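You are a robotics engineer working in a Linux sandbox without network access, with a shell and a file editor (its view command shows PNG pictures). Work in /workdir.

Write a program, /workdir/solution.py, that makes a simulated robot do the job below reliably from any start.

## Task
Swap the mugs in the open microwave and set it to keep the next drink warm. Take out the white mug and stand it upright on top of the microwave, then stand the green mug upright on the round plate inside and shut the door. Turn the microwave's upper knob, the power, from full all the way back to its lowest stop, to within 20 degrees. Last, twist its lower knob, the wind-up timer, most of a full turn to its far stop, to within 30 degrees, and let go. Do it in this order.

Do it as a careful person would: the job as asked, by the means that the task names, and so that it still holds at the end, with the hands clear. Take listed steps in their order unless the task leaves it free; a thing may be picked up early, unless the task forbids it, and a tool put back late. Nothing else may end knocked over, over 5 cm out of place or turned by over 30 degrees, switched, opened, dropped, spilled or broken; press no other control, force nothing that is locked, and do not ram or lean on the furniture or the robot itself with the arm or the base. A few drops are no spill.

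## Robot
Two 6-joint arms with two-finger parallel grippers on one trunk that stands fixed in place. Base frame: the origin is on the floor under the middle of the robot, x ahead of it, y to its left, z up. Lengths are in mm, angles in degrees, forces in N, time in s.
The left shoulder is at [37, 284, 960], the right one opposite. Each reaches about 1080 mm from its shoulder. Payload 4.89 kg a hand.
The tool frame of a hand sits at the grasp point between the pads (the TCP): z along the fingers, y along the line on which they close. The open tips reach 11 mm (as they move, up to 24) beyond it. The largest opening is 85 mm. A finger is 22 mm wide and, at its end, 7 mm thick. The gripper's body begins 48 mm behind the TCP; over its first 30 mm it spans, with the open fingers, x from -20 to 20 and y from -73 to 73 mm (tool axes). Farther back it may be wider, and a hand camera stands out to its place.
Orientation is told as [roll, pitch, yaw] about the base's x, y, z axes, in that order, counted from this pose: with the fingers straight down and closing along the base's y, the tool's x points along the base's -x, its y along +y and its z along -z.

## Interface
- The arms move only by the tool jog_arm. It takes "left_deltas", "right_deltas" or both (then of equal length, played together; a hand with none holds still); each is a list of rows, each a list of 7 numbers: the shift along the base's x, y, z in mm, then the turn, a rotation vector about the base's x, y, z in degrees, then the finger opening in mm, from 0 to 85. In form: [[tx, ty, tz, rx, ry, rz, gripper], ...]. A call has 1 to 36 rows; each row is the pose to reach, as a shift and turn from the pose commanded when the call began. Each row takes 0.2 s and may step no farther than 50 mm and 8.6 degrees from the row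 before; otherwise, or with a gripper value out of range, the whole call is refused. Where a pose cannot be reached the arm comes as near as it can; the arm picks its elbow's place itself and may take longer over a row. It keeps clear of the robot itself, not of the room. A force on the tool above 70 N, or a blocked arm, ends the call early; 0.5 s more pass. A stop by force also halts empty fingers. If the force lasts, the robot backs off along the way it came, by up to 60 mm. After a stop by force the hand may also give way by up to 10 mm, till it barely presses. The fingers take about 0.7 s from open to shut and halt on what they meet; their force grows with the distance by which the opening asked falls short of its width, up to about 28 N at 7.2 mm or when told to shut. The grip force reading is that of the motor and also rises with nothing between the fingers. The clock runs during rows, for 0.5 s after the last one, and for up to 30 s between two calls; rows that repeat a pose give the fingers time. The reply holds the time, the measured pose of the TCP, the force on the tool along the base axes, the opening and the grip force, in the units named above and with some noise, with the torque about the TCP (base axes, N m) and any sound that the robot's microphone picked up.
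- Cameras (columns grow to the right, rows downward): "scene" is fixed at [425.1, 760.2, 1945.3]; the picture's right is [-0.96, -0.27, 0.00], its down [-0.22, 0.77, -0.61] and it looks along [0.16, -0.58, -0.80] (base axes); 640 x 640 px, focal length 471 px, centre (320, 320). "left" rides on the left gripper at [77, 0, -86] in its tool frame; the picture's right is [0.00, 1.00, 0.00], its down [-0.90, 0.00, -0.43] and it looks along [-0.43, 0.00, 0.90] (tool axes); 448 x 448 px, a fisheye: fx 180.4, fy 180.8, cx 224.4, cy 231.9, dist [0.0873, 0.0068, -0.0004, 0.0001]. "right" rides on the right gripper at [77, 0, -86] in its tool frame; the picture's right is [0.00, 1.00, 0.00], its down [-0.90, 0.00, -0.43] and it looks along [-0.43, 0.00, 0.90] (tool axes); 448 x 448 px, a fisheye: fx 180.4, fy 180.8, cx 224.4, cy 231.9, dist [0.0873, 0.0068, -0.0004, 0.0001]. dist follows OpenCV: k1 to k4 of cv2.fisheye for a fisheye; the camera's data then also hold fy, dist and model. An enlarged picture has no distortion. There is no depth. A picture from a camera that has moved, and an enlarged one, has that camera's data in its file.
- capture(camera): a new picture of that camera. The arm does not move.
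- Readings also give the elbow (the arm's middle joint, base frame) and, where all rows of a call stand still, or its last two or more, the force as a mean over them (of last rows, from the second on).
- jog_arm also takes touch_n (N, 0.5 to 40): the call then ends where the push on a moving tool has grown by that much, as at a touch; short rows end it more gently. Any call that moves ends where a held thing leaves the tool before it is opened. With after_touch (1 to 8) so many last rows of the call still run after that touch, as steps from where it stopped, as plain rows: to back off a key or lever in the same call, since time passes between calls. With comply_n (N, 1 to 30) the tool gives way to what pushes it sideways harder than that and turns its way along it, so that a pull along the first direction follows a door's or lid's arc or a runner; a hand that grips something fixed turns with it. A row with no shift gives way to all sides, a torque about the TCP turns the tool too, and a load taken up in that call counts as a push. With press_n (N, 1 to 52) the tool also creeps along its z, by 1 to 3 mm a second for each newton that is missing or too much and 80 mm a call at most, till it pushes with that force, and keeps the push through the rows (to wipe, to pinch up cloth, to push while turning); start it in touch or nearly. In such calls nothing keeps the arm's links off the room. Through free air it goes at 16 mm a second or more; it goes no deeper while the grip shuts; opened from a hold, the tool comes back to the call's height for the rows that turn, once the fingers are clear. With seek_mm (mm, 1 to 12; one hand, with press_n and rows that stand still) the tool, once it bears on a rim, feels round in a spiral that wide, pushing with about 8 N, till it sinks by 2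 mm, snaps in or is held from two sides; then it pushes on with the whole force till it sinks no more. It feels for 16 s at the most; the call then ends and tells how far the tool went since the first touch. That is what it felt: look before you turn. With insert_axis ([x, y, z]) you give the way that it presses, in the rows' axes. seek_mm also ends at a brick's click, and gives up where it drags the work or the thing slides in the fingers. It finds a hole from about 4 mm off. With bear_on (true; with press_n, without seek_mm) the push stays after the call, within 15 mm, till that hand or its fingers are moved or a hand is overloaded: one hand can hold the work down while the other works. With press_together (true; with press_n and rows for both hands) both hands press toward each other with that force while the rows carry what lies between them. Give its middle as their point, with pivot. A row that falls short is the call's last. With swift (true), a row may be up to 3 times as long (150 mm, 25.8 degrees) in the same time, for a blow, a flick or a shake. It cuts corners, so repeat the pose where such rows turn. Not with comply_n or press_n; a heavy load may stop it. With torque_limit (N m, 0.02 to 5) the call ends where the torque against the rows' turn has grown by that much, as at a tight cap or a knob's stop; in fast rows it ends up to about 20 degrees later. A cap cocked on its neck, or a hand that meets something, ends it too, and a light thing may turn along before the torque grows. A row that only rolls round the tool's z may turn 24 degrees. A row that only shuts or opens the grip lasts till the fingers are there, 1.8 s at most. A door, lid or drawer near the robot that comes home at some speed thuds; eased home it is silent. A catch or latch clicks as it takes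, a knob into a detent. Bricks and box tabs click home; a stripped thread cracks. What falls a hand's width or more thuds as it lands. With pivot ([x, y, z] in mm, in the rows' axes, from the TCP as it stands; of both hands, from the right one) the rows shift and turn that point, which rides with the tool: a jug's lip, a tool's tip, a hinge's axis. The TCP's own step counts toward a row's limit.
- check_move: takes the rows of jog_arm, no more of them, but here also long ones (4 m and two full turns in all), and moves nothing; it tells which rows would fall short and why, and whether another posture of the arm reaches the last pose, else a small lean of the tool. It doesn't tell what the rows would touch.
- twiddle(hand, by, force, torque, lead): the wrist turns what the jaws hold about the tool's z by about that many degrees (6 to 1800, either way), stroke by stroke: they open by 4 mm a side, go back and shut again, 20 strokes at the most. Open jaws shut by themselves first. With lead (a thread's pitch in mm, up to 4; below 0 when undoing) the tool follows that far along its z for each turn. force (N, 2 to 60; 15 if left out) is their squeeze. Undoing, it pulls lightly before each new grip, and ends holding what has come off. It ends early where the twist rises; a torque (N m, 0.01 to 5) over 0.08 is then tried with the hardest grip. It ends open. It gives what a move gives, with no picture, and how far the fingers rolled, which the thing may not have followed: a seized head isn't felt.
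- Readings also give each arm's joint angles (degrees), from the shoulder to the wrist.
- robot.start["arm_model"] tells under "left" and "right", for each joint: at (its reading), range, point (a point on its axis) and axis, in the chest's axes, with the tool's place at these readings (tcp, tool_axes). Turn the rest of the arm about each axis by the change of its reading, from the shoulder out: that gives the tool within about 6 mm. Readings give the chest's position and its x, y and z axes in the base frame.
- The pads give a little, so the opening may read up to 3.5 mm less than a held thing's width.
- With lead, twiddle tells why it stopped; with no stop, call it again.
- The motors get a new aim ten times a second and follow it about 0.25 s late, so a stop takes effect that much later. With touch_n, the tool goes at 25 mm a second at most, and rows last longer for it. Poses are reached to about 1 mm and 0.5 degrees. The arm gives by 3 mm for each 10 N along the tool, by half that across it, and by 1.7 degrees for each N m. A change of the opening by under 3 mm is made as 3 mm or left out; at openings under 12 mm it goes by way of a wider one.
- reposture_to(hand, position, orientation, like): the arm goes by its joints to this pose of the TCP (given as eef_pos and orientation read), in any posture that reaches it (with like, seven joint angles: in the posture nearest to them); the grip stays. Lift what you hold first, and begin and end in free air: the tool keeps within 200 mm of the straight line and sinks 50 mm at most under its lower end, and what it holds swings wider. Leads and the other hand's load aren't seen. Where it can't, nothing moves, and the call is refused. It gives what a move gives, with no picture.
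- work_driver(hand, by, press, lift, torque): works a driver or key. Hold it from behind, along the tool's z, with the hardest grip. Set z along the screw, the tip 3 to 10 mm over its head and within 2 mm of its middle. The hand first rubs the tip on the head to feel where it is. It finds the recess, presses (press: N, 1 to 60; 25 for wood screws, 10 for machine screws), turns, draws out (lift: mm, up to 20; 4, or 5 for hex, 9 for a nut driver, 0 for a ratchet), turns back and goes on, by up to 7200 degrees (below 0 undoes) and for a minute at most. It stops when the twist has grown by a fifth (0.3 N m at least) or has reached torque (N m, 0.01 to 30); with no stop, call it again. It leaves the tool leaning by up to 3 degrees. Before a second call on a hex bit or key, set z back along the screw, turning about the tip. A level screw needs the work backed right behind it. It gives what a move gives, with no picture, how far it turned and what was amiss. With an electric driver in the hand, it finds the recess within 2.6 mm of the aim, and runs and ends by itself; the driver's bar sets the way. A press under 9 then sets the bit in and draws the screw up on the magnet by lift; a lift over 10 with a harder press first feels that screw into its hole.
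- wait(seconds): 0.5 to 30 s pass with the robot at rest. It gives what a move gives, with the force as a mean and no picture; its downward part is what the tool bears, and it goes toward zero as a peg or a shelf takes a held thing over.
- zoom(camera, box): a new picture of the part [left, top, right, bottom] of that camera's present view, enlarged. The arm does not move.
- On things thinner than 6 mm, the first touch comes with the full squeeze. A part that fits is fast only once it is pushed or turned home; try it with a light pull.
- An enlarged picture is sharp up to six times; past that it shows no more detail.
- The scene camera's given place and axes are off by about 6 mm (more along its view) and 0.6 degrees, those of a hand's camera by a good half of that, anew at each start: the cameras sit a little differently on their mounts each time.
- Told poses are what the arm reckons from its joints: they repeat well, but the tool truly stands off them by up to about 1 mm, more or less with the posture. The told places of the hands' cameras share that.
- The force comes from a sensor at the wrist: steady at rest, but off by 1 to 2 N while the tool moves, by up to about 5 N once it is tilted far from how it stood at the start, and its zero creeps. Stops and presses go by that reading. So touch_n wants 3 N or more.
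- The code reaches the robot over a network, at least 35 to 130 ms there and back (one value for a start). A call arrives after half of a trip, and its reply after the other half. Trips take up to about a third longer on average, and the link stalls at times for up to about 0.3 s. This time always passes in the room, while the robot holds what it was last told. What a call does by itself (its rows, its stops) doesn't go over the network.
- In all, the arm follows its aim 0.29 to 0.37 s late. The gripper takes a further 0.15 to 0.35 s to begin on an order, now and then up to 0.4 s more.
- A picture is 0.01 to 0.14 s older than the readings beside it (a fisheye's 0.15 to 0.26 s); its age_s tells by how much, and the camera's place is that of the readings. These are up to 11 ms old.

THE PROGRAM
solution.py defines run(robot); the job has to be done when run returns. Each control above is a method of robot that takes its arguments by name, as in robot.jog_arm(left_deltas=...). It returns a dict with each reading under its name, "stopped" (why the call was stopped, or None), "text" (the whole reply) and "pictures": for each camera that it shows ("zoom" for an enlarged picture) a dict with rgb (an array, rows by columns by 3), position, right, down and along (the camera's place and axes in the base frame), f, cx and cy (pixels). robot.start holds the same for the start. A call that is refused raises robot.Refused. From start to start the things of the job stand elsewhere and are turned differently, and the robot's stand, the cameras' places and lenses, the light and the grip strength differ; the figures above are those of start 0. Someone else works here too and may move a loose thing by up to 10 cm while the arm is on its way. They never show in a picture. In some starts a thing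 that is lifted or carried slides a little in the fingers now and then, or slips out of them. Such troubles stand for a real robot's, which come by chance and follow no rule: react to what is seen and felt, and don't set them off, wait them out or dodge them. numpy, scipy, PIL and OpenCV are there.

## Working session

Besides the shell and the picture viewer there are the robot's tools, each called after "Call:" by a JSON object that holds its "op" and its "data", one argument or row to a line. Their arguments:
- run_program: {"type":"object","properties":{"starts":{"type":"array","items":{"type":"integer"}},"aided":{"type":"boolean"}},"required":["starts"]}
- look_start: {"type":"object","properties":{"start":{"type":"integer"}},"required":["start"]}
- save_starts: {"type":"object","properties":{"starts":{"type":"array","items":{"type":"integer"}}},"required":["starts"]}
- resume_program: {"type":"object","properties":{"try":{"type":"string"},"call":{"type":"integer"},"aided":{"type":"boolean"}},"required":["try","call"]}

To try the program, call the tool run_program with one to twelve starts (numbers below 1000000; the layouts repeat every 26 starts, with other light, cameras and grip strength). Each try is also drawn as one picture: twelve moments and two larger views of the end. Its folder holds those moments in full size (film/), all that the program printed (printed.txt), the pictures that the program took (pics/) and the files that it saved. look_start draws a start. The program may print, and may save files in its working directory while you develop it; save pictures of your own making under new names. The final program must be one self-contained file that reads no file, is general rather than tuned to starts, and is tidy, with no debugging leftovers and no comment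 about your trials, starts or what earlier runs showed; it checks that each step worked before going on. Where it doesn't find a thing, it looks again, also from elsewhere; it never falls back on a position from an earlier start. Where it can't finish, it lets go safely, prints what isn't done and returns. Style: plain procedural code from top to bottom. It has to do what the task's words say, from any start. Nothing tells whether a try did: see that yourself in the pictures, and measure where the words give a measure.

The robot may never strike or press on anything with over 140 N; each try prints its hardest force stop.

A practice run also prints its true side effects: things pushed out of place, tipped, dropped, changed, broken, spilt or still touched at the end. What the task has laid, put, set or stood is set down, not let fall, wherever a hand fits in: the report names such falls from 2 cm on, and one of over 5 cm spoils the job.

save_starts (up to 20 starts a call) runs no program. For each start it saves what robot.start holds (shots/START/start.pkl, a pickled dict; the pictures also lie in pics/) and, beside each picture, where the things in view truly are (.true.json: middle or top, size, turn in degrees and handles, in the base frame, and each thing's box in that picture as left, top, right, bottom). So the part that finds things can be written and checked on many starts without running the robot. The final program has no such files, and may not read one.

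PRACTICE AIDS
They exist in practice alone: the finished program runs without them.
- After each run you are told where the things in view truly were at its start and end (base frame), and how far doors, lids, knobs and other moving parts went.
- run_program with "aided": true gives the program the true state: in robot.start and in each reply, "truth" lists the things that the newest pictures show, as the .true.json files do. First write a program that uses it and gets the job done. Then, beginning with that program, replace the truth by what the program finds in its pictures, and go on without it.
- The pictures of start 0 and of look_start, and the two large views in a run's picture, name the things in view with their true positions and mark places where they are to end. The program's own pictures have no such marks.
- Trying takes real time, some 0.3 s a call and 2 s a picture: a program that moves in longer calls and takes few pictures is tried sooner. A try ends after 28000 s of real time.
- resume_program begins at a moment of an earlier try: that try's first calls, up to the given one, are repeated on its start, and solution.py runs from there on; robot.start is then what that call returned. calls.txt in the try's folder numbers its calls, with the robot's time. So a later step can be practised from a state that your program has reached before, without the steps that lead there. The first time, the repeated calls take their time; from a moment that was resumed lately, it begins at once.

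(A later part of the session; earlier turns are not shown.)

```bash
cd /workdir && ls -la . src dev runs && wc -l src/*.py dev/*.py && cat src/10_model.py
```

```text
.:
total 76
drwxr-xr-x  8 agent agent  4096 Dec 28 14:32 .
drwxr-xr-x 22 root  root   4096 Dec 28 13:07 ..
drwxr-xr-x  2 agent agent  4096 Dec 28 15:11 dev
drwxr-xr-x  2 agent agent  4096 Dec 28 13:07 pics
drwxr-xr-x 14 agent agent  4096 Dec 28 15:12 runs
drwxr-xr-x 42 agent agent  4096 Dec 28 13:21 shots
-rw-r--r--  1 agent agent 44500 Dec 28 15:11 solution.py
drwxr-xr-x  2 agent agent  4096 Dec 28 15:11 src
drwxr-xr-x  3 agent agent  4096 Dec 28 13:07 start0

dev:
total 8476
drwxr-xr-x 2 agent agent    4096 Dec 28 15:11 .
drwxr-xr-x 8 agent agent    4096 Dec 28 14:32 ..
-rw-r--r-- 1 agent agent    1245 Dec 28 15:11 aided.py
-rw-r--r-- 1 agent agent    2577 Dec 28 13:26 base.py
-rw-r--r-- 1 agent agent     178 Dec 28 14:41 build.py
-rw-r--r-- 1 agent agent    4851 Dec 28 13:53 feas.py
-rw-r--r-- 1 agent agent    1751 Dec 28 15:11 log.py
-rw-r--r-- 1 agent agent 2329035 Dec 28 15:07 m1.png
-rw-r--r-- 1 agent agent 2999941 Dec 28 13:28 m2.png
-rw-r--r-- 1 agent agent 3255599 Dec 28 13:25 m3.png
-rw-r--r-- 1 agent agent     553 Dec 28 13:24 mont.py
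-rw-r--r-- 1 agent agent    3277 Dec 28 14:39 o1.txt
-rw-r--r-- 1 agent agent    3474 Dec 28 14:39 o2.txt
-rw-r--r-- 1 agent agent    1889 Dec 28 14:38 plantest.py
-rw-r--r-- 1 agent agent    1026 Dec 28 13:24 summ.py
-rw-r--r-- 1 agent agent    1286 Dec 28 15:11 t1.py
-rw-r--r-- 1 agent agent     516 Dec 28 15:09 t2.py
-rw-r--r-- 1 agent agent    1012 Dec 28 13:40 t3.py
-rw-r--r-- 1 agent agent     701 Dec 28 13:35 truth.py
-rw-r--r-- 1 agent agent    2470 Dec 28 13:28 vis.py
-rw-r--r-- 1 agent agent    1638 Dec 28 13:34 wire.py
-rw-r--r-- 1 agent agent     968 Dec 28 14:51 x_common.py
-rw-r--r-- 1 agent agent    1207 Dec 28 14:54 x_door.py
-rw-r--r-- 1 agent agent    3353 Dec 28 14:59 x_knob.py

runs:
total 56
drwxr-xr-x 14 agent agent 4096 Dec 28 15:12 .
drwxr-xr-x  8 agent agent 4096 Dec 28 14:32 ..
drwxr-xr-x  4 agent agent 4096 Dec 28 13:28 003_start0
drwxr-xr-x  4 agent agent 4096 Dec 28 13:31 004_start0
drwxr-xr-x  4 agent agent 4096 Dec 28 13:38 005_start2
drwxr-xr-x  3 agent agent 4096 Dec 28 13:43 006_start2
drwxr-xr-x  3 agent agent 4096 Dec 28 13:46 007_start2
drwxr-xr-x  3 agent agent 4096 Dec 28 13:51 008_start2
drwxr-xr-x  4 agent agent 4096 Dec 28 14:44 009_start0
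drwxr-xr-x  4 agent agent 4096 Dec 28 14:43 009_start10
drwxr-xr-x  4 agent agent 4096 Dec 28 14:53 010_start10
drwxr-xr-x  4 agent agent 4096 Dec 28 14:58 011_start10
drwxr-xr-x  4 agent agent 4096 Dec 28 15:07 012_start0
drwxr-xr-x  4 agent agent 4096 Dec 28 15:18 013_start0

src:
total 60
drwxr-xr-x 2 agent agent  4096 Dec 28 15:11 .
drwxr-xr-x 8 agent agent  4096 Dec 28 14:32 ..
-rw-r--r-- 1 agent agent  9311 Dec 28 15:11 10_model.py
-rw-r--r-- 1 agent agent 12278 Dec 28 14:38 20_plan.py
-rw-r--r-- 1 agent agent  4751 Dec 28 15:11 25_plan2.py
-rw-r--r-- 1 agent agent  3668 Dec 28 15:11 30_move.py
-rw-r--r-- 1 agent agent  1848 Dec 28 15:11 40_see.py
-rw-r--r-- 1 agent agent  9638 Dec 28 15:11 50_job.py
  185 src/10_model.py
  238 src/20_plan.py
   80 src/25_plan2.py
   81 src/30_move.py
   40 src/40_see.py
  221 src/50_job.py
   22 dev/aided.py
   44 dev/base.py
    3 dev/build.py
   74 dev/feas.py
   34 dev/log.py
    9 dev/mont.py
   26 dev/plantest.py
   15 dev/summ.py
   18 dev/t1.py
    8 dev/t2.py
   18 dev/t3.py
   15 dev/truth.py
   46 dev/vis.py
   28 dev/wire.py
   12 dev/x_common.py
   24 dev/x_door.py
   47 dev/x_knob.py
 1288 total
"""Swap the mugs in the microwave, shut its door, turn the power down and wind up the timer.

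A pose is (x, y, z, yaw, pitch, roll): the TCP, the bearing of the fingers, their slope below the
horizon and the turn about them; at roll 0 the camera hangs under the hand.
The oven's frame has its origin on the counter under the middle of the opening, x pointing inward.
A mug is (x, y, z, bearing of the handle), at the middle of its foot.
"""
import itertools

import cv2
import numpy as np
from scipy.optimize import least_squares
from scipy.spatial.transform import Rotation

UP = np.array([0.0, 0.0, 1.0])
SIDE = {"left": 1.0, "right": -1.0}
OTHER = {"left": "right", "right": "left"}
OPEN = 85.0

# The robot: link lengths, joint limits with a reserve, and its stand as boxes.
UPPER_ARM, FOREARM, WRIST_OFFSET, WRIST_LINK, TOOL_LENGTH = 425.0, 392.0, 134.0, 100.0, 242.0
HOUSING, CAMERA = 77.0, np.array([77.0, 0.0, -86.0])
JOINT_LOW = np.array([-165, -90, 12, -60, 15, -172])
JOINT_HIGH = np.array([165, 107, 162, 268, 165, 172])
STAND = np.array([[(-200, -570, 0), (165, 570, 800)], [(-125, -30, 0), (-60, 30, 2000)]], np.float32)

# The microwave and its surroundings, in the oven's frame.
PLATE, PLATE_RADIUS, TOP = np.array([148.0, 0.0, 52.0]), 124.0, 270.0
HINGE, DOOR_OPEN, AJAR = np.array([-32.0, 181.0, 0.0]), 100.0, 8.0
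POWER_KNOB, TIMER_KNOB = np.array([-62.0, -221.0, 194.0]), np.array([-62.0, -221.0, 97.0])
ROOM = np.array([
    [(-4, -277, 0), (324, -155, TOP)], [(-4, 155, 0), (324, 183, TOP)],
    [(-2, -277, 241), (324, 183, TOP)], [(-5, -277, 0), (324, 183, 40)],
    [(294, -277, 0), (324, 183, TOP)], [(-32, -277, 0), (0, -165, TOP)],
    [(-62, -241, 77), (0, -201, 214)], [(-50, -1400, -980), (600, 240, 0)],
    [(-130, -1400, -980), (0, 240, -55)], [(320, -1400, 450), (600, 300, 900)],
    [(425, -1400, 0), (600, -277, 250)]], np.float32)
DOOR = np.array([[(-2, -34, 12), (346, 0, TOP)], [(308, 0, 45), (324, 46, 235)]], np.float32)

# The mugs: the handle is a tube along these (radius, height) points.
MUG_RADIUS, MUG_HEIGHT, TUBE = 39.0, 90.0, 5.5
HANDLE = np.array([(42, 73.5), (50, 73.5), (58, 73.5), (66, 70), (71, 64), (72.5, 56), (72.5, 48),
                   (72.5, 40), (70, 32), (64, 26), (56, 22), (49, 19), (42, 17)])


# ---------------------------------------------------------------- geometry

def heading(degrees):
    angle = np.radians(degrees)
    return np.stack([np.cos(angle), np.sin(angle), np.zeros_like(angle)], -1)


def spin(degrees):
    return Rotation.from_euler("z", degrees, degrees=True).as_matrix()


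def wrap(degrees):
    return (degrees + 180.0) % 360.0 - 180.0


def grid(*values):
    return np.array(list(itertools.product(*values)), float)


def from_oven(job, points):
    return job["oven"][:3] + np.asarray(points, float) @ spin(job["oven"][3]).T


def to_oven(job, points):
    return (points - job["oven"][:3]) @ spin(job["oven"][3])


def tool_axes(poses):
    """For each pose, the matrix whose columns are the tool's axes."""
    pitch, roll = np.radians(poses[..., 4:5]), np.radians(poses[..., 5:6])
    z = heading(poses[..., 3]) * np.cos(pitch) - UP * np.sin(pitch)
    y = heading(poses[..., 3] + 90)
    x = np.cross(y, z)
    return np.stack([x * np.cos(roll) + y * np.sin(roll), y * np.cos(roll) - x * np.sin(roll), z], -1)


def arm_spheres(job, hand, poses, axes):
    """Inverse kinematics: the room left to the joint limits, and spheres that cover the arm."""
    def dot(a, b):
        return (a * b).sum(1)

    mirror = np.array([1.0, SIDE[hand], 1.0])
    tool_x, tool_z = axes[:, :, 0] * mirror, axes[:, :, 2] * mirror
    wrist = (poses[:, :3] - job["base"][hand]) * mirror - TOOL_LENGTH * tool_z
    reach = np.hypot(wrist[:, 0], wrist[:, 1])
    swing = np.degrees(np.arctan2(wrist[:, 1], wrist[:, 0]) + np.arcsin(WRIST_OFFSET / np.maximum(reach, WRIST_OFFSET)))
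    outward, inward = heading(swing), heading(swing - 90)
    tilt = np.arctan2(-dot(tool_z, outward), -tool_z[:, 2])
    link = outward * np.cos(tilt)[:, None] - UP * np.sin(tilt)[:, None]
    end = wrist - WRIST_LINK * link - (WRIST_OFFSET - 7) * inward
    far, high = dot(end, outward), end[:, 2]
    bend = np.arccos(np.clip((far**2 + high**2 - UPPER_ARM**2 - FOREARM**2) / (2 * UPPER_ARM * FOREARM), -1, 1))
    lean = np.arctan2(far, high) - np.arctan2(FOREARM * np.sin(bend), UPPER_ARM + FOREARM * np.cos(bend))
    joints = np.degrees(np.stack([np.radians(swing), lean, bend, lean + bend - tilt,
                                  np.arccos(np.clip(dot(tool_z, inward), -1, 1)),
                                  np.arctan2(dot(np.cross(link, tool_x), tool_z), -dot(link, tool_x))], 1))
    slack = np.minimum(4 * np.minimum(joints - JOINT_LOW, JOINT_HIGH - joints).min(1), reach - 165)
    elbow = UPPER_ARM * (outward * np.sin(lean)[:, None] + UP * np.cos(lean)[:, None])
    links = [(138 * inward, elbow + 138 * inward, 72, 7), (elbow + 7 * inward, end, 66, 10),
             (end, wrist - WRIST_LINK * link, 42, 4), (wrist - 50 * link, wrist, 42, 2),
             (wrist - 25 * tool_z, wrist + 100 * tool_z, 40, 7)]
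    centres = np.concatenate([np.linspace(a, b, count, axis=1) for a, b, _, count in links], 1)
    radii = np.concatenate([[radius] * count for _, _, radius, count in links])
    return slack, centres * mirror + job["base"][hand], radii


def hand_boxes(opening):
    """One half (y > 0) of the gripper with its camera, as boxes in the tool frame."""
    pad, tip = opening / 2, 24 - 13 * (opening / OPEN) ** 2
    return np.array([[(-11, pad, tip - 38), (11, pad + 14, tip)],
                     [(-19, max(pad - 2.5, 0), -95), (19, max(pad + 32.5, 58), tip - 40)],
                     [(-19, 25, -70), (19, 40, -43)], [(-20, 0, -65), (20, 40, -48)],
                     [(-28, 0, -80), (28, 30, -65)], [(-38, 0, -140), (38, 20, -80)],
                     [(66, 0, -112), (97, 13, -83)], [(-53, 0, -119), (-28, 18, -81)]], np.float32)


def mug_spheres(mug):
    """Small spheres that cover a mug's wall and handle."""
    rings = [heading(np.arange(0, 360, 15.0)) * (MUG_RADIUS - 2) + UP * z for z in (2, 30, 50, 70, 88)]
    handle = heading(mug[3]) * HANDLE[:, :1] + UP * HANDLE[:, 1:]
    return mug[:3] + np.concatenate(rings + [handle]), np.r_[np.full(120, 2.0), np.full(len(HANDLE), TUBE)]


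def box_gap(points, boxes):
    """Signed distance from each point to the nearest box."""
    x, y, z = np.ascontiguousarray(np.moveaxis(points, -1, 0), np.float32)
    gap = np.full(x.shape, 1e4, np.float32)
    for low, high in boxes:
        a, b, c = [np.maximum(low[i] - v, v - high[i]) for i, v in enumerate((x, y, z))]
        inside = np.minimum(np.maximum(np.maximum(a, b), c), 0)
        gap = np.minimum(gap, inside + np.sqrt(np.maximum(a, 0)**2 + np.maximum(b, 0)**2 + np.maximum(c, 0)**2))
    return gap


def post_gap(points, foot, radius, height):
    return np.maximum(np.hypot(points[..., 0] - foot[0], points[..., 1] - foot[1]) - radius,
                      np.maximum(points[..., 2] - foot[2] - height, foot[2] - points[..., 2]))


def room_gap(job, points, door):
    """Distance from points (poses x points x 3) to the furniture, the door and the clutter."""
    local = to_oven(job, points)
    angle = np.reshape(door, (-1, 1))
    on_door = np.stack([((local - HINGE) * way).sum(-1) for way in (heading(-90 - angle), heading(180 - angle), UP)], -1)
    return np.minimum.reduce([box_gap(local, ROOM), box_gap(local, job["clutter"]), box_gap(on_door, DOOR),
                              post_gap(local, PLATE * [1, 1, 0], PLATE_RADIUS, PLATE[2])])


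def hand_to_mug_gap(poses, axes, mug, opening=OPEN):
    centres, radii = mug_spheres(mug)
    local = (centres - poses[:, None, :3]) @ axes
    local[..., 1] = np.abs(local[..., 1])
    return (box_gap(local, hand_boxes(opening)) - radii).min(1)


def clearance(job, hand, poses, mugs=None, load=None, opening=OPEN, door=None):
    """For each pose, the room that arm, hand and load have. Close passes by a mug count for more than they are."""
    door = job["door"] if door is None else door
    axes = tool_axes(poses)
    slack, centres, radii = arm_spheres(job, hand, poses, axes)
    corners = np.concatenate([grid((low[0], high[0]), (-high[1], high[1]), (low[2], high[2]))
                              for low, high in hand_boxes(opening)[[0, 1, 5, 6, 7]]])
    if load is not None:
        corners = np.concatenate([corners, load])
    tool = poses[:, None, :3] + corners @ axes.transpose(0, 2, 1)
    padding = np.r_[np.zeros(40), np.full(len(corners) - 40, 3.0)]
    gaps = [slack, (room_gap(job, centres, door) - radii).min(1), (room_gap(job, tool, door) + padding).min(1),
            (box_gap(centres[:, 7:], STAND) - radii[7:]).min(1)]
    for mug in (job["mugs"] if mugs is None else mugs).values():
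        gaps.append((post_gap(centres, mug, MUG_RADIUS + 25, MUG_HEIGHT) - radii)[:, :-2].min(1))
        near = np.linalg.norm(poses[:, :3] - mug[:3], axis=1) < 300
        gap = np.full(len(poses), 1e4)
        if near.any():
            gap[near] = hand_to_mug_gap(poses[near], axes[near], mug, opening)
        if load is not None:
            gap = np.minimum(gap, post_gap(tool[:, 40:], mug, 2 * MUG_RADIUS, MUG_HEIGHT).min(1))
        gaps.append(gap + np.minimum(2 * gap, 7))
    return np.minimum.reduce(gaps)
```

```bash
cd /workdir && cat src/20_plan.py src/25_plan2.py
```

```text
# ---------------------------------------------------------------- planning

def step_size(change):
    """One length for shifts and turns together."""
    return np.maximum(np.linalg.norm(change[..., :3], axis=-1), 6 * np.linalg.norm(change[..., 3:], axis=-1))


def densify(path, spacing):
    parts = [np.linspace(a, b, int(step_size(b - a) / spacing) + 2)[1:] for a, b in zip(path, path[1:])]
    return np.concatenate([path[:1]] + parts)


def free_route(job, hand, start, goal, **scene):
    """A way with room to spare between two poses, by trees grown from both ends; None if there is none."""
    ends = clearance(job, hand, np.array([start, goal]), **scene)

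    def advance(a, b, wanted):
        poses = densify(np.array([a, b]), 14)
        needed = np.minimum(ends[0] - 2 + step_size(poses - start) / 10, ends[1] - 2 + step_size(poses - goal) / 10)
        blocked = np.nonzero(clearance(job, hand, poses, **scene) < np.minimum(needed, wanted))[0]
        return poses[max(blocked[0] - 2, 0)] if len(blocked) else b

    random = np.random.default_rng(0)
    spread = np.array([130, 130, 130, 20, 0 if scene.get("load") is not None else 15, 0])
    trees, target = [[start[None]], [goal[None]]], goal
    for count in range(400):
        wanted = 30 if count < 150 else 14
        for tree in trees[::-1] if count % 2 else trees:
            branch = tree[step_size(np.array([branch[-1] for branch in tree]) - target).argmin()]
            target = advance(branch[-1], target, wanted)
            tree.append(np.vstack([branch, target]))
        if np.array_equal(trees[0][-1][-1], trees[1][-1][-1]):
            break
        target = start + (goal - start) * random.uniform() + random.normal(size=6) * spread * random.uniform(0.2, 1.6)
    else:
        return None
    route = np.concatenate([trees[0][-1], trees[1][-1][-2::-1]])
    for _ in range(2):
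        stops = densify(route[::-1], 70)
        kept = [0]
        while kept[-1] < len(stops) - 1:
            ahead = range(len(stops) - 1, kept[-1], -1)
            kept.append(next((i for i in ahead if np.array_equal(advance(stops[kept[-1]], stops[i], wanted), stops[i])), ahead[-1]))
        route = stops[kept]
    return route


def way_out(job, hand, pose, **scene):
    """The roomiest way back from a tight pose into free air, found by a beam search, and its least clearance."""
    tilts = (0,) if scene.get("load") is not None else (-1, 0, 1)
    moves = grid((-3, 0, 3), (-4, -2, 0, 2), (-1.5, 0, 1.5), tilts)
    effort = 0.02 * np.abs(moves / [3, 4, 1.5, 1]).sum(1)
    paths, costs, least = pose[None, None], np.zeros(1), np.full(1, np.inf)
    for _ in range(50):
        last = paths[:, -1]
        shifts = np.c_[moves[:, 1], moves[:, 0], np.full(len(moves), -8)] @ tool_axes(last).transpose(0, 2, 1)
        turns = np.broadcast_to(np.c_[moves[:, 2:], np.zeros(len(moves))], shifts.shape)
        options = (last[:, None] + np.concatenate([shifts, turns], 2)).reshape(-1, 6)
        parent = np.repeat(np.arange(len(last)), len(moves))
        gap = clearance(job, hand, options, **scene)
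        total = costs[parent] + np.exp(-np.minimum(gap, 40) / 5) * 20 - 0.02 * np.minimum(gap, 40) + np.tile(effort, len(last))
        order = np.argsort(total)
        _, first = np.unique(np.round(options[order] / [9, 6, 3, 3, 2, 1]), axis=0, return_index=True)
        keep = order[np.sort(first)[:4]]
        paths = np.concatenate([paths[parent[keep]], options[keep, None]], 1)
        costs, least = total[keep], np.minimum(least[parent[keep]], gap[keep])
        if gap[keep[0]] >= 30 or least[0] < 0:
            break
    return paths[0], least[0]


def hold_poses(foot, holds):
    """Tool poses for holds (yaw, pitch, height, how far the TCP stays short of the axis) on a mug standing at foot."""
    return np.c_[foot - heading(holds[:, 0]) * holds[:, 3:4] + UP * holds[:, 2:3], holds[:, :2], np.zeros(len(holds))]


def load_points(mug, pose):
    """The outline of a held mug in the tool frame."""
    rings = [heading(np.arange(0, 360, 30.0)) * (MUG_RADIUS + 3) + UP * z for z in (0, MUG_HEIGHT)]
    handle = heading(mug[3]) * 2 * MUG_RADIUS + UP * np.array([[20], [80]])
    return (mug[:3] + np.concatenate(rings + [handle]) - pose[:3]) @ tool_axes(pose)


def firmness(holds):
    """How far the pads reach down the mug's wall."""
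    return MUG_HEIGHT - holds[:, 2] + 11 / np.cos(np.radians(np.minimum(holds[:, 1], 45)))


def rank_holds(job, hand, name, holds):
    """The holds that fit on the mug where it stands, with a merit for each."""
    mug = job["mugs"][name]
    poses = hold_poses(mug[:3], holds)
    others = {key: value for key, value in job["mugs"].items() if key != name}
    keep = arm_spheres(job, hand, poses, tool_axes(poses))[0] > 2
    holds, poses = holds[keep], poses[keep]
    room = clearance(job, hand, poses, mugs=others)
    holds, poses, room = holds[room > 2], poses[room > 2], room[room > 2]
    axes = tool_axes(poses)
    handle = heading(mug[3]) * HANDLE[:, :1] + UP * HANDLE[:, 1:] + mug[:3]
    snug = np.full(len(poses), 10.0)
    for back in range(0, 61, 10):
        local = (handle - poses[:, None, :3]) @ axes + [0, 0, back]
        local[..., 1] = np.abs(local[..., 1])
        snug = np.minimum(snug, box_gap(local, hand_boxes(OPEN)).min(1) - TUBE)
    keep = (snug > 1.5) & (hand_to_mug_gap(poses, axes, mug) > 1.5)
    merit = (10 * np.log(np.minimum(firmness(holds), 36)) + 5 * np.log(np.maximum(snug, 1))
             + 8 * np.log(np.minimum(room, 20)) - 0.4 * holds[:, 3])
    return holds[keep], merit[keep]


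def distinct(holds, merit, count):
    """The best few holds that differ from one another."""
    order = np.argsort(-merit)
    _, first = np.unique(np.round(holds[order, :3] / [12, 5, 10]), axis=0, return_index=True)
    return order[np.sort(first)[:count]]


def plan_pick(job, hand, name, hold):
    """The way in to a hold and the way out with the mug; None where either is too tight."""
    mug = job["mugs"][name]
    others = {key: value for key, value in job["mugs"].items() if key != name}
    pose = hold_poses(mug[:3], hold[None])[0]
    load = load_points(mug, pose)
    empty, room = way_out(job, hand, pose)
    if room < 2:
        return None
    laden, room = way_out(job, hand, pose + [0, 0, 1.5, 0, 0, 0], mugs=others, load=load)
    return None if room < 2 else {"hand": hand, "hold": hold, "load": load, "reach": empty[::-1], "lift": laden}


def plan_transfer(job, hand, name, holds, spots, yaws, bearing=None):
    """Plan to take the mug by one of the holds and stand it on one of the spots (x, y, z, cost).

    With a bearing, the handle should end up pointing that way. Returns None if nothing fits.
    """
    mug = job["mugs"][name]
    others = {key: value for key, value in job["mugs"].items() if key != name}
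    holds, merit = rank_holds(job, hand, name, holds)
    if not len(holds):
        return None
    spot, yaw = np.repeat(spots, len(yaws), axis=0), np.tile(yaws, len(spots))
    kinds, kind = np.unique(holds[:, 1:], axis=0, return_inverse=True)
    fits = []
    for rest in kinds:
        poses = hold_poses(spot[:, :3], np.c_[yaw, np.tile(rest, (len(yaw), 1))])
        room = clearance(job, hand, poses + [0, 0, 3, 0, 0, 0], mugs=others)
        fits.append(np.where(room > 3, 8 * np.log(np.clip(room, 1, 20)) - spot[:, 3], -np.inf))
    ends = np.array(fits)[kind.ravel()] - 0.01 * np.abs(yaw - holds[:, :1])
    if bearing is not None:
        ends -= 0.1 * np.maximum(np.abs(wrap(mug[3] + yaw - holds[:, :1] - bearing)) - 20, 0)
    merit = merit + ends.max(1)
    for i in distinct(holds, merit, 8):
        plan = plan_pick(job, hand, name, holds[i]) if np.isfinite(merit[i]) else None
        if plan is None:
            continue
        j = ends[i].argmax()
        placed = np.r_[spot[j, :3], mug[3] + yaw[j] - holds[i, 0]]
        pose = hold_poses(placed[:3], np.r_[yaw[j], holds[i, 1:]][None])[0]
        lower, room = way_out(job, hand, pose + [0, 0, 5, 0, 0, 0], mugs=others, load=plan["load"])
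        if room < 2 or way_out(job, hand, pose, mugs={**others, name: placed})[1] < 2:
            continue
        carry = free_route(job, hand, plan["lift"][-1], lower[-1], mugs=others, load=plan["load"])
        if carry is not None:
            return {**plan, "carry": carry, "lower": lower[::-1], "placed": placed}
    return None


def plan_pull_forward(job, hand, name, holds, spots):
    """Plan to bring a mug that stands deep in the oven to one of the spots on the plate, just clear of it."""
    mug = job["mugs"][name]
    holds, merit = rank_holds(job, hand, name, holds)
    spot = np.repeat(spots, 5, axis=0)
    turn = np.tile([-20.0, -10.0, 0.0, 10.0, 20.0], len(spots))
    best, best_merit = None, -np.inf
    for i in distinct(holds, merit, 8) if len(holds) else []:
        pose = hold_poses(mug[:3], holds[i:i + 1])[0]
        reach, room = way_out(job, hand, pose)
        load = load_points(mug, pose)
        ends = hold_poses(spot[:, :3], holds[i] + turn[:, None] * [1, 0, 0, 0])
        paths = np.linspace(pose, ends, 12, axis=1) + np.r_[0, 0, 5, 0, 0, 0]
        rooms = clearance(job, hand, paths.reshape(-1, 6), mugs={}, load=load).reshape(len(paths), -1).min(1)
        rooms = np.minimum(rooms, room)
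        merits = merit[i] + 8 * np.log(np.clip(rooms, 0.1, 6)) - spot[:, 3] - 0.03 * np.abs(turn)
        j = merits.argmax()
        if rooms[j] > 2 and merits[j] > best_merit:
            best, best_merit = {"hand": hand, "hold": holds[i], "load": load, "reach": reach[::-1], "lift": paths[j, :1],
                                "lower": paths[j], "carry": paths[j, :1], "placed": np.r_[spot[j, :3], mug[3] + turn[j]]}, merits[j]
    return best


def oven_spots(job, xs, ys, z, middle, cost):
    local = grid(xs, ys, [z])
    return np.c_[from_oven(job, local), cost * np.hypot(*(local[:, :2] - middle).T)]


def side_holds(yaws):
    """Firm holds from the side, flat enough to go through the oven's opening."""
    holds = grid(yaws, (10, 13, 16, 19, 22, 25, 28, 31), (45, 49, 56, 62, 68, 74, 78, 81, 84), (1,))
    return holds[firmness(holds) >= 17.5]


def plan_white(job, hand):
    """From the oven to its top if a firm hold can be had; otherwise to the front of the plate first."""
    yaws = job["oven"][3] + np.arange(-52, 53, 4.0)
    spots = oven_spots(job, (90, 125, 160), (-150, -100, -47, 0, 50), TOP, (160, -47), 0.04)
    plan = plan_transfer(job, hand, "white", side_holds(yaws), spots, yaws[1::3])
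    roomy = plan is not None and clearance(job, hand, plan["reach"]).min() >= 4.5
    if roomy or to_oven(job, job["mugs"]["white"][:3])[0] > 250:
        return plan
    light = grid(yaws, np.arange(8, 23, 2), (49, 74, 81, 84, 87, 90, 93), (3, 9, 15))
    front = oven_spots(job, (80, 95, 110), (-25, 0, 25), PLATE[2], (80, 0), 0.1)
    return plan_pull_forward(job, hand, "white", light, front) or plan


def plan_green(job, hand):
    """From the counter onto the plate if a firm hold can be had; otherwise to a handier place on the counter first."""
    around = job["oven"][3] + np.arange(-100, 101, 5.0)
    plate = oven_spots(job, (118, 133, 148), (-25, 0, 25), PLATE[2], PLATE[:2], 0.12)
    plan = plan_transfer(job, hand, "green", side_holds(around), plate, job["oven"][3] + np.arange(-35, 36, 5.0))
    if plan is not None:
        return plan
    spots = oven_spots(job, (20, 60, 100), (-380, -420, -460, -500), 0, (40, -400), 0.01)
    spots = spots[box_gap(to_oven(job, spots[:, :3]), job["clutter"]) > 100]
    trials = grid(np.arange(len(spots)), around)
    room = clearance(job, hand, hold_poses(spots[trials[:, 0].astype(int), :3], grid(around, [25], [65], [1])[np.tile(np.arange(len(around)), len(spots))]), mugs={})
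    good = (room > 6).reshape(len(spots), -1)
    if not good.any():
        return None
    spots[:, 3] -= 6 * np.log(np.maximum(good.sum(1), 0.1))
    bearing = np.median(around[good[spots[:, 3].argmin()]])
    steep = grid(around[::2], (30, 40, 50, 60, 70), (62, 70, 78, 84), (1,))
    for helper in sorted(SIDE, key=lambda arm: np.linalg.norm(job["base"][arm] - job["mugs"]["green"][:3])):
        plan = plan_transfer(job, helper, "green", steep, spots[good.any(1)], around[::2], bearing)
        if plan is not None:
            return plan
    return None


def door_point(job, angle, along, out, height):
    """Points that ride with the door: along it from the hinge and out from its outer face."""
    return from_oven(job, HINGE + heading(-90 - angle) * along + heading(180 - angle) * np.reshape(out, (-1, 1)) + UP * height)


def tip_poses(points, yaw, pitch, roll=0.0):
    """Poses that put the tips of the shut fingers at the points."""
    poses = np.column_stack(np.broadcast_arrays(*np.transpose(points), yaw, pitch, roll))
    poses[:, :3] -= 24 * tool_axes(poses)[:, :, 2]
    return poses


def plan_swing(job, hand):
    """The arc on which the fingers, behind the door's top edge, push it furthest, and the door's angle after it.

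    The arc begins above the door. It ends short where the door would meet the arm or its shoulder.
    """
    angles = np.r_[job["door"], job["door"], np.arange(job["door"] - 2, AJAR - 1, -2)]
    yaws = np.arange(-90, 151, 15.0)
    yaw, angle = np.repeat(yaws, len(angles)), np.tile(angles, len(yaws))
    best, best_merit = (None, job["door"]), 0.0
    for along, pitch in grid((170, 210, 250, 280), (85, 70, 52) if hand == "left" else (52, 38)):
        lean = np.maximum(np.cos(np.radians(180 - angle - yaw)), 0) / np.tan(np.radians(pitch))
        out = (13 + 25 * lean).reshape(len(yaws), -1)
        out[:, :2] = np.maximum(out[:, :2], 48)
        arcs = tip_poses(door_point(job, angle, along, out, TOP - 22), job["oven"][3] + yaw, pitch)
        arcs[::len(angles), 2] += 50
        slack, centres, radii = arm_spheres(job, hand, arcs, tool_axes(arcs))
        housing = job["base"][hand] + (centres[:, :1] - job["base"][hand]) * np.array([[0.13], [0.55]])
        room = np.minimum.reduce([slack, (room_gap(job, centres, angle) - radii).min(1),
                                  2 * (room_gap(job, housing, angle) - HOUSING).min(1),
                                  2 * clearance(job, hand, arcs, opening=0.0, door=0.0)])
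        room = np.minimum.accumulate(room.reshape(len(yaws), -1), axis=1)
        last = np.maximum((room > 6).sum(1) - 1, 0)
        merit = (last > 1) * (30 * last + np.minimum(room[np.arange(len(yaws)), last], 45) + 0.04 * along + 0.2 * pitch - 0.03 * np.abs(yaws))
        i = merit.argmax()
        if merit[i] > best_merit:
            best, best_merit = (arcs.reshape(len(yaws), -1, 6)[i, :last[i] + 1], angles[last[i]]), merit[i]
    return best


def plan_latch(job):
    """The hand, and its poses before and past the door's shut place, for the push above the door's handle."""
    options = []
    for hand, (yaw, pitch) in itertools.product(SIDE, grid((0, -20, 20), (35, 55))):
        poses = tip_poses(door_point(job, 0.0, 312, [35 + 6 * job["door"], 0, -10], TOP - 17), job["oven"][3] + yaw, pitch)
        slack, centres, radii = arm_spheres(job, hand, poses, tool_axes(poses))
        room = min(slack.min(), (room_gap(job, centres, job["door"]) - radii).min(), 40)
        options.append((room - 0.2 * abs(yaw) - 0.2 * pitch + SIDE[hand], hand, poses))
    return max(options, key=lambda option: option[0])[1:]


def knob_poses(job, knob, depth, roll):
    """Level poses on a knob's axis, with the fingertips so deep past the front of its blade."""
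    depth, roll = np.broadcast_arrays(np.atleast_1d(depth), roll)
    return tip_poses(from_oven(job, knob + depth[:, None] * [1.0, 0, 0]), job["oven"][3], 0.0, roll)


def knob_hand(job):
    """The hand with the most room to work both knobs."""
    poses = np.concatenate([knob_poses(job, knob, -8, np.linspace(-150, 150, 11)) for knob in (POWER_KNOB, TIMER_KNOB)])
    room = {}
    for hand in SIDE:
        slack, centres, radii = arm_spheres(job, hand, poses, tool_axes(poses))
        room[hand] = min(slack.min(), (room_gap(job, centres, 0.0) - radii).min(), 30) + SIDE[hand]
    return max(room, key=room.get)


def vantages(job, hand, target, distance, yaw, pitch, roll=0.0):
    """Free poses from which the camera sees the target, the nearest to the wished one first."""
    offsets = np.random.default_rng(0).normal(size=(500, 5)) * np.linspace(0, 2.5, 500)[:, None]
    offsets = offsets[np.argsort(np.linalg.norm(offsets, axis=1))]
    wishes = np.array([job["oven"][3] + yaw, pitch, roll, distance, 12]) + offsets * [12, 8, 8, distance / 8, 8]
    poses = np.c_[np.zeros((len(wishes), 3)), wishes[:, :3]]
    aside = np.radians(np.clip(wishes[:, 4:], -15, 28))
    sight = (tool_axes(poses) @ np.c_[-np.sin(aside), 0 * aside, np.cos(aside)][..., None])[..., 0]
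    eye = target - sight * wishes[:, 3:4]
    poses[:, :3] = eye - tool_axes(poses) @ CAMERA
    unhidden = room_gap({**job, "clutter": []}, np.linspace(eye, target - 70 * sight, 25, axis=1), job["door"]).min(1) > 25
    return poses[unhidden & (clearance(job, hand, poses) > 32)]
```

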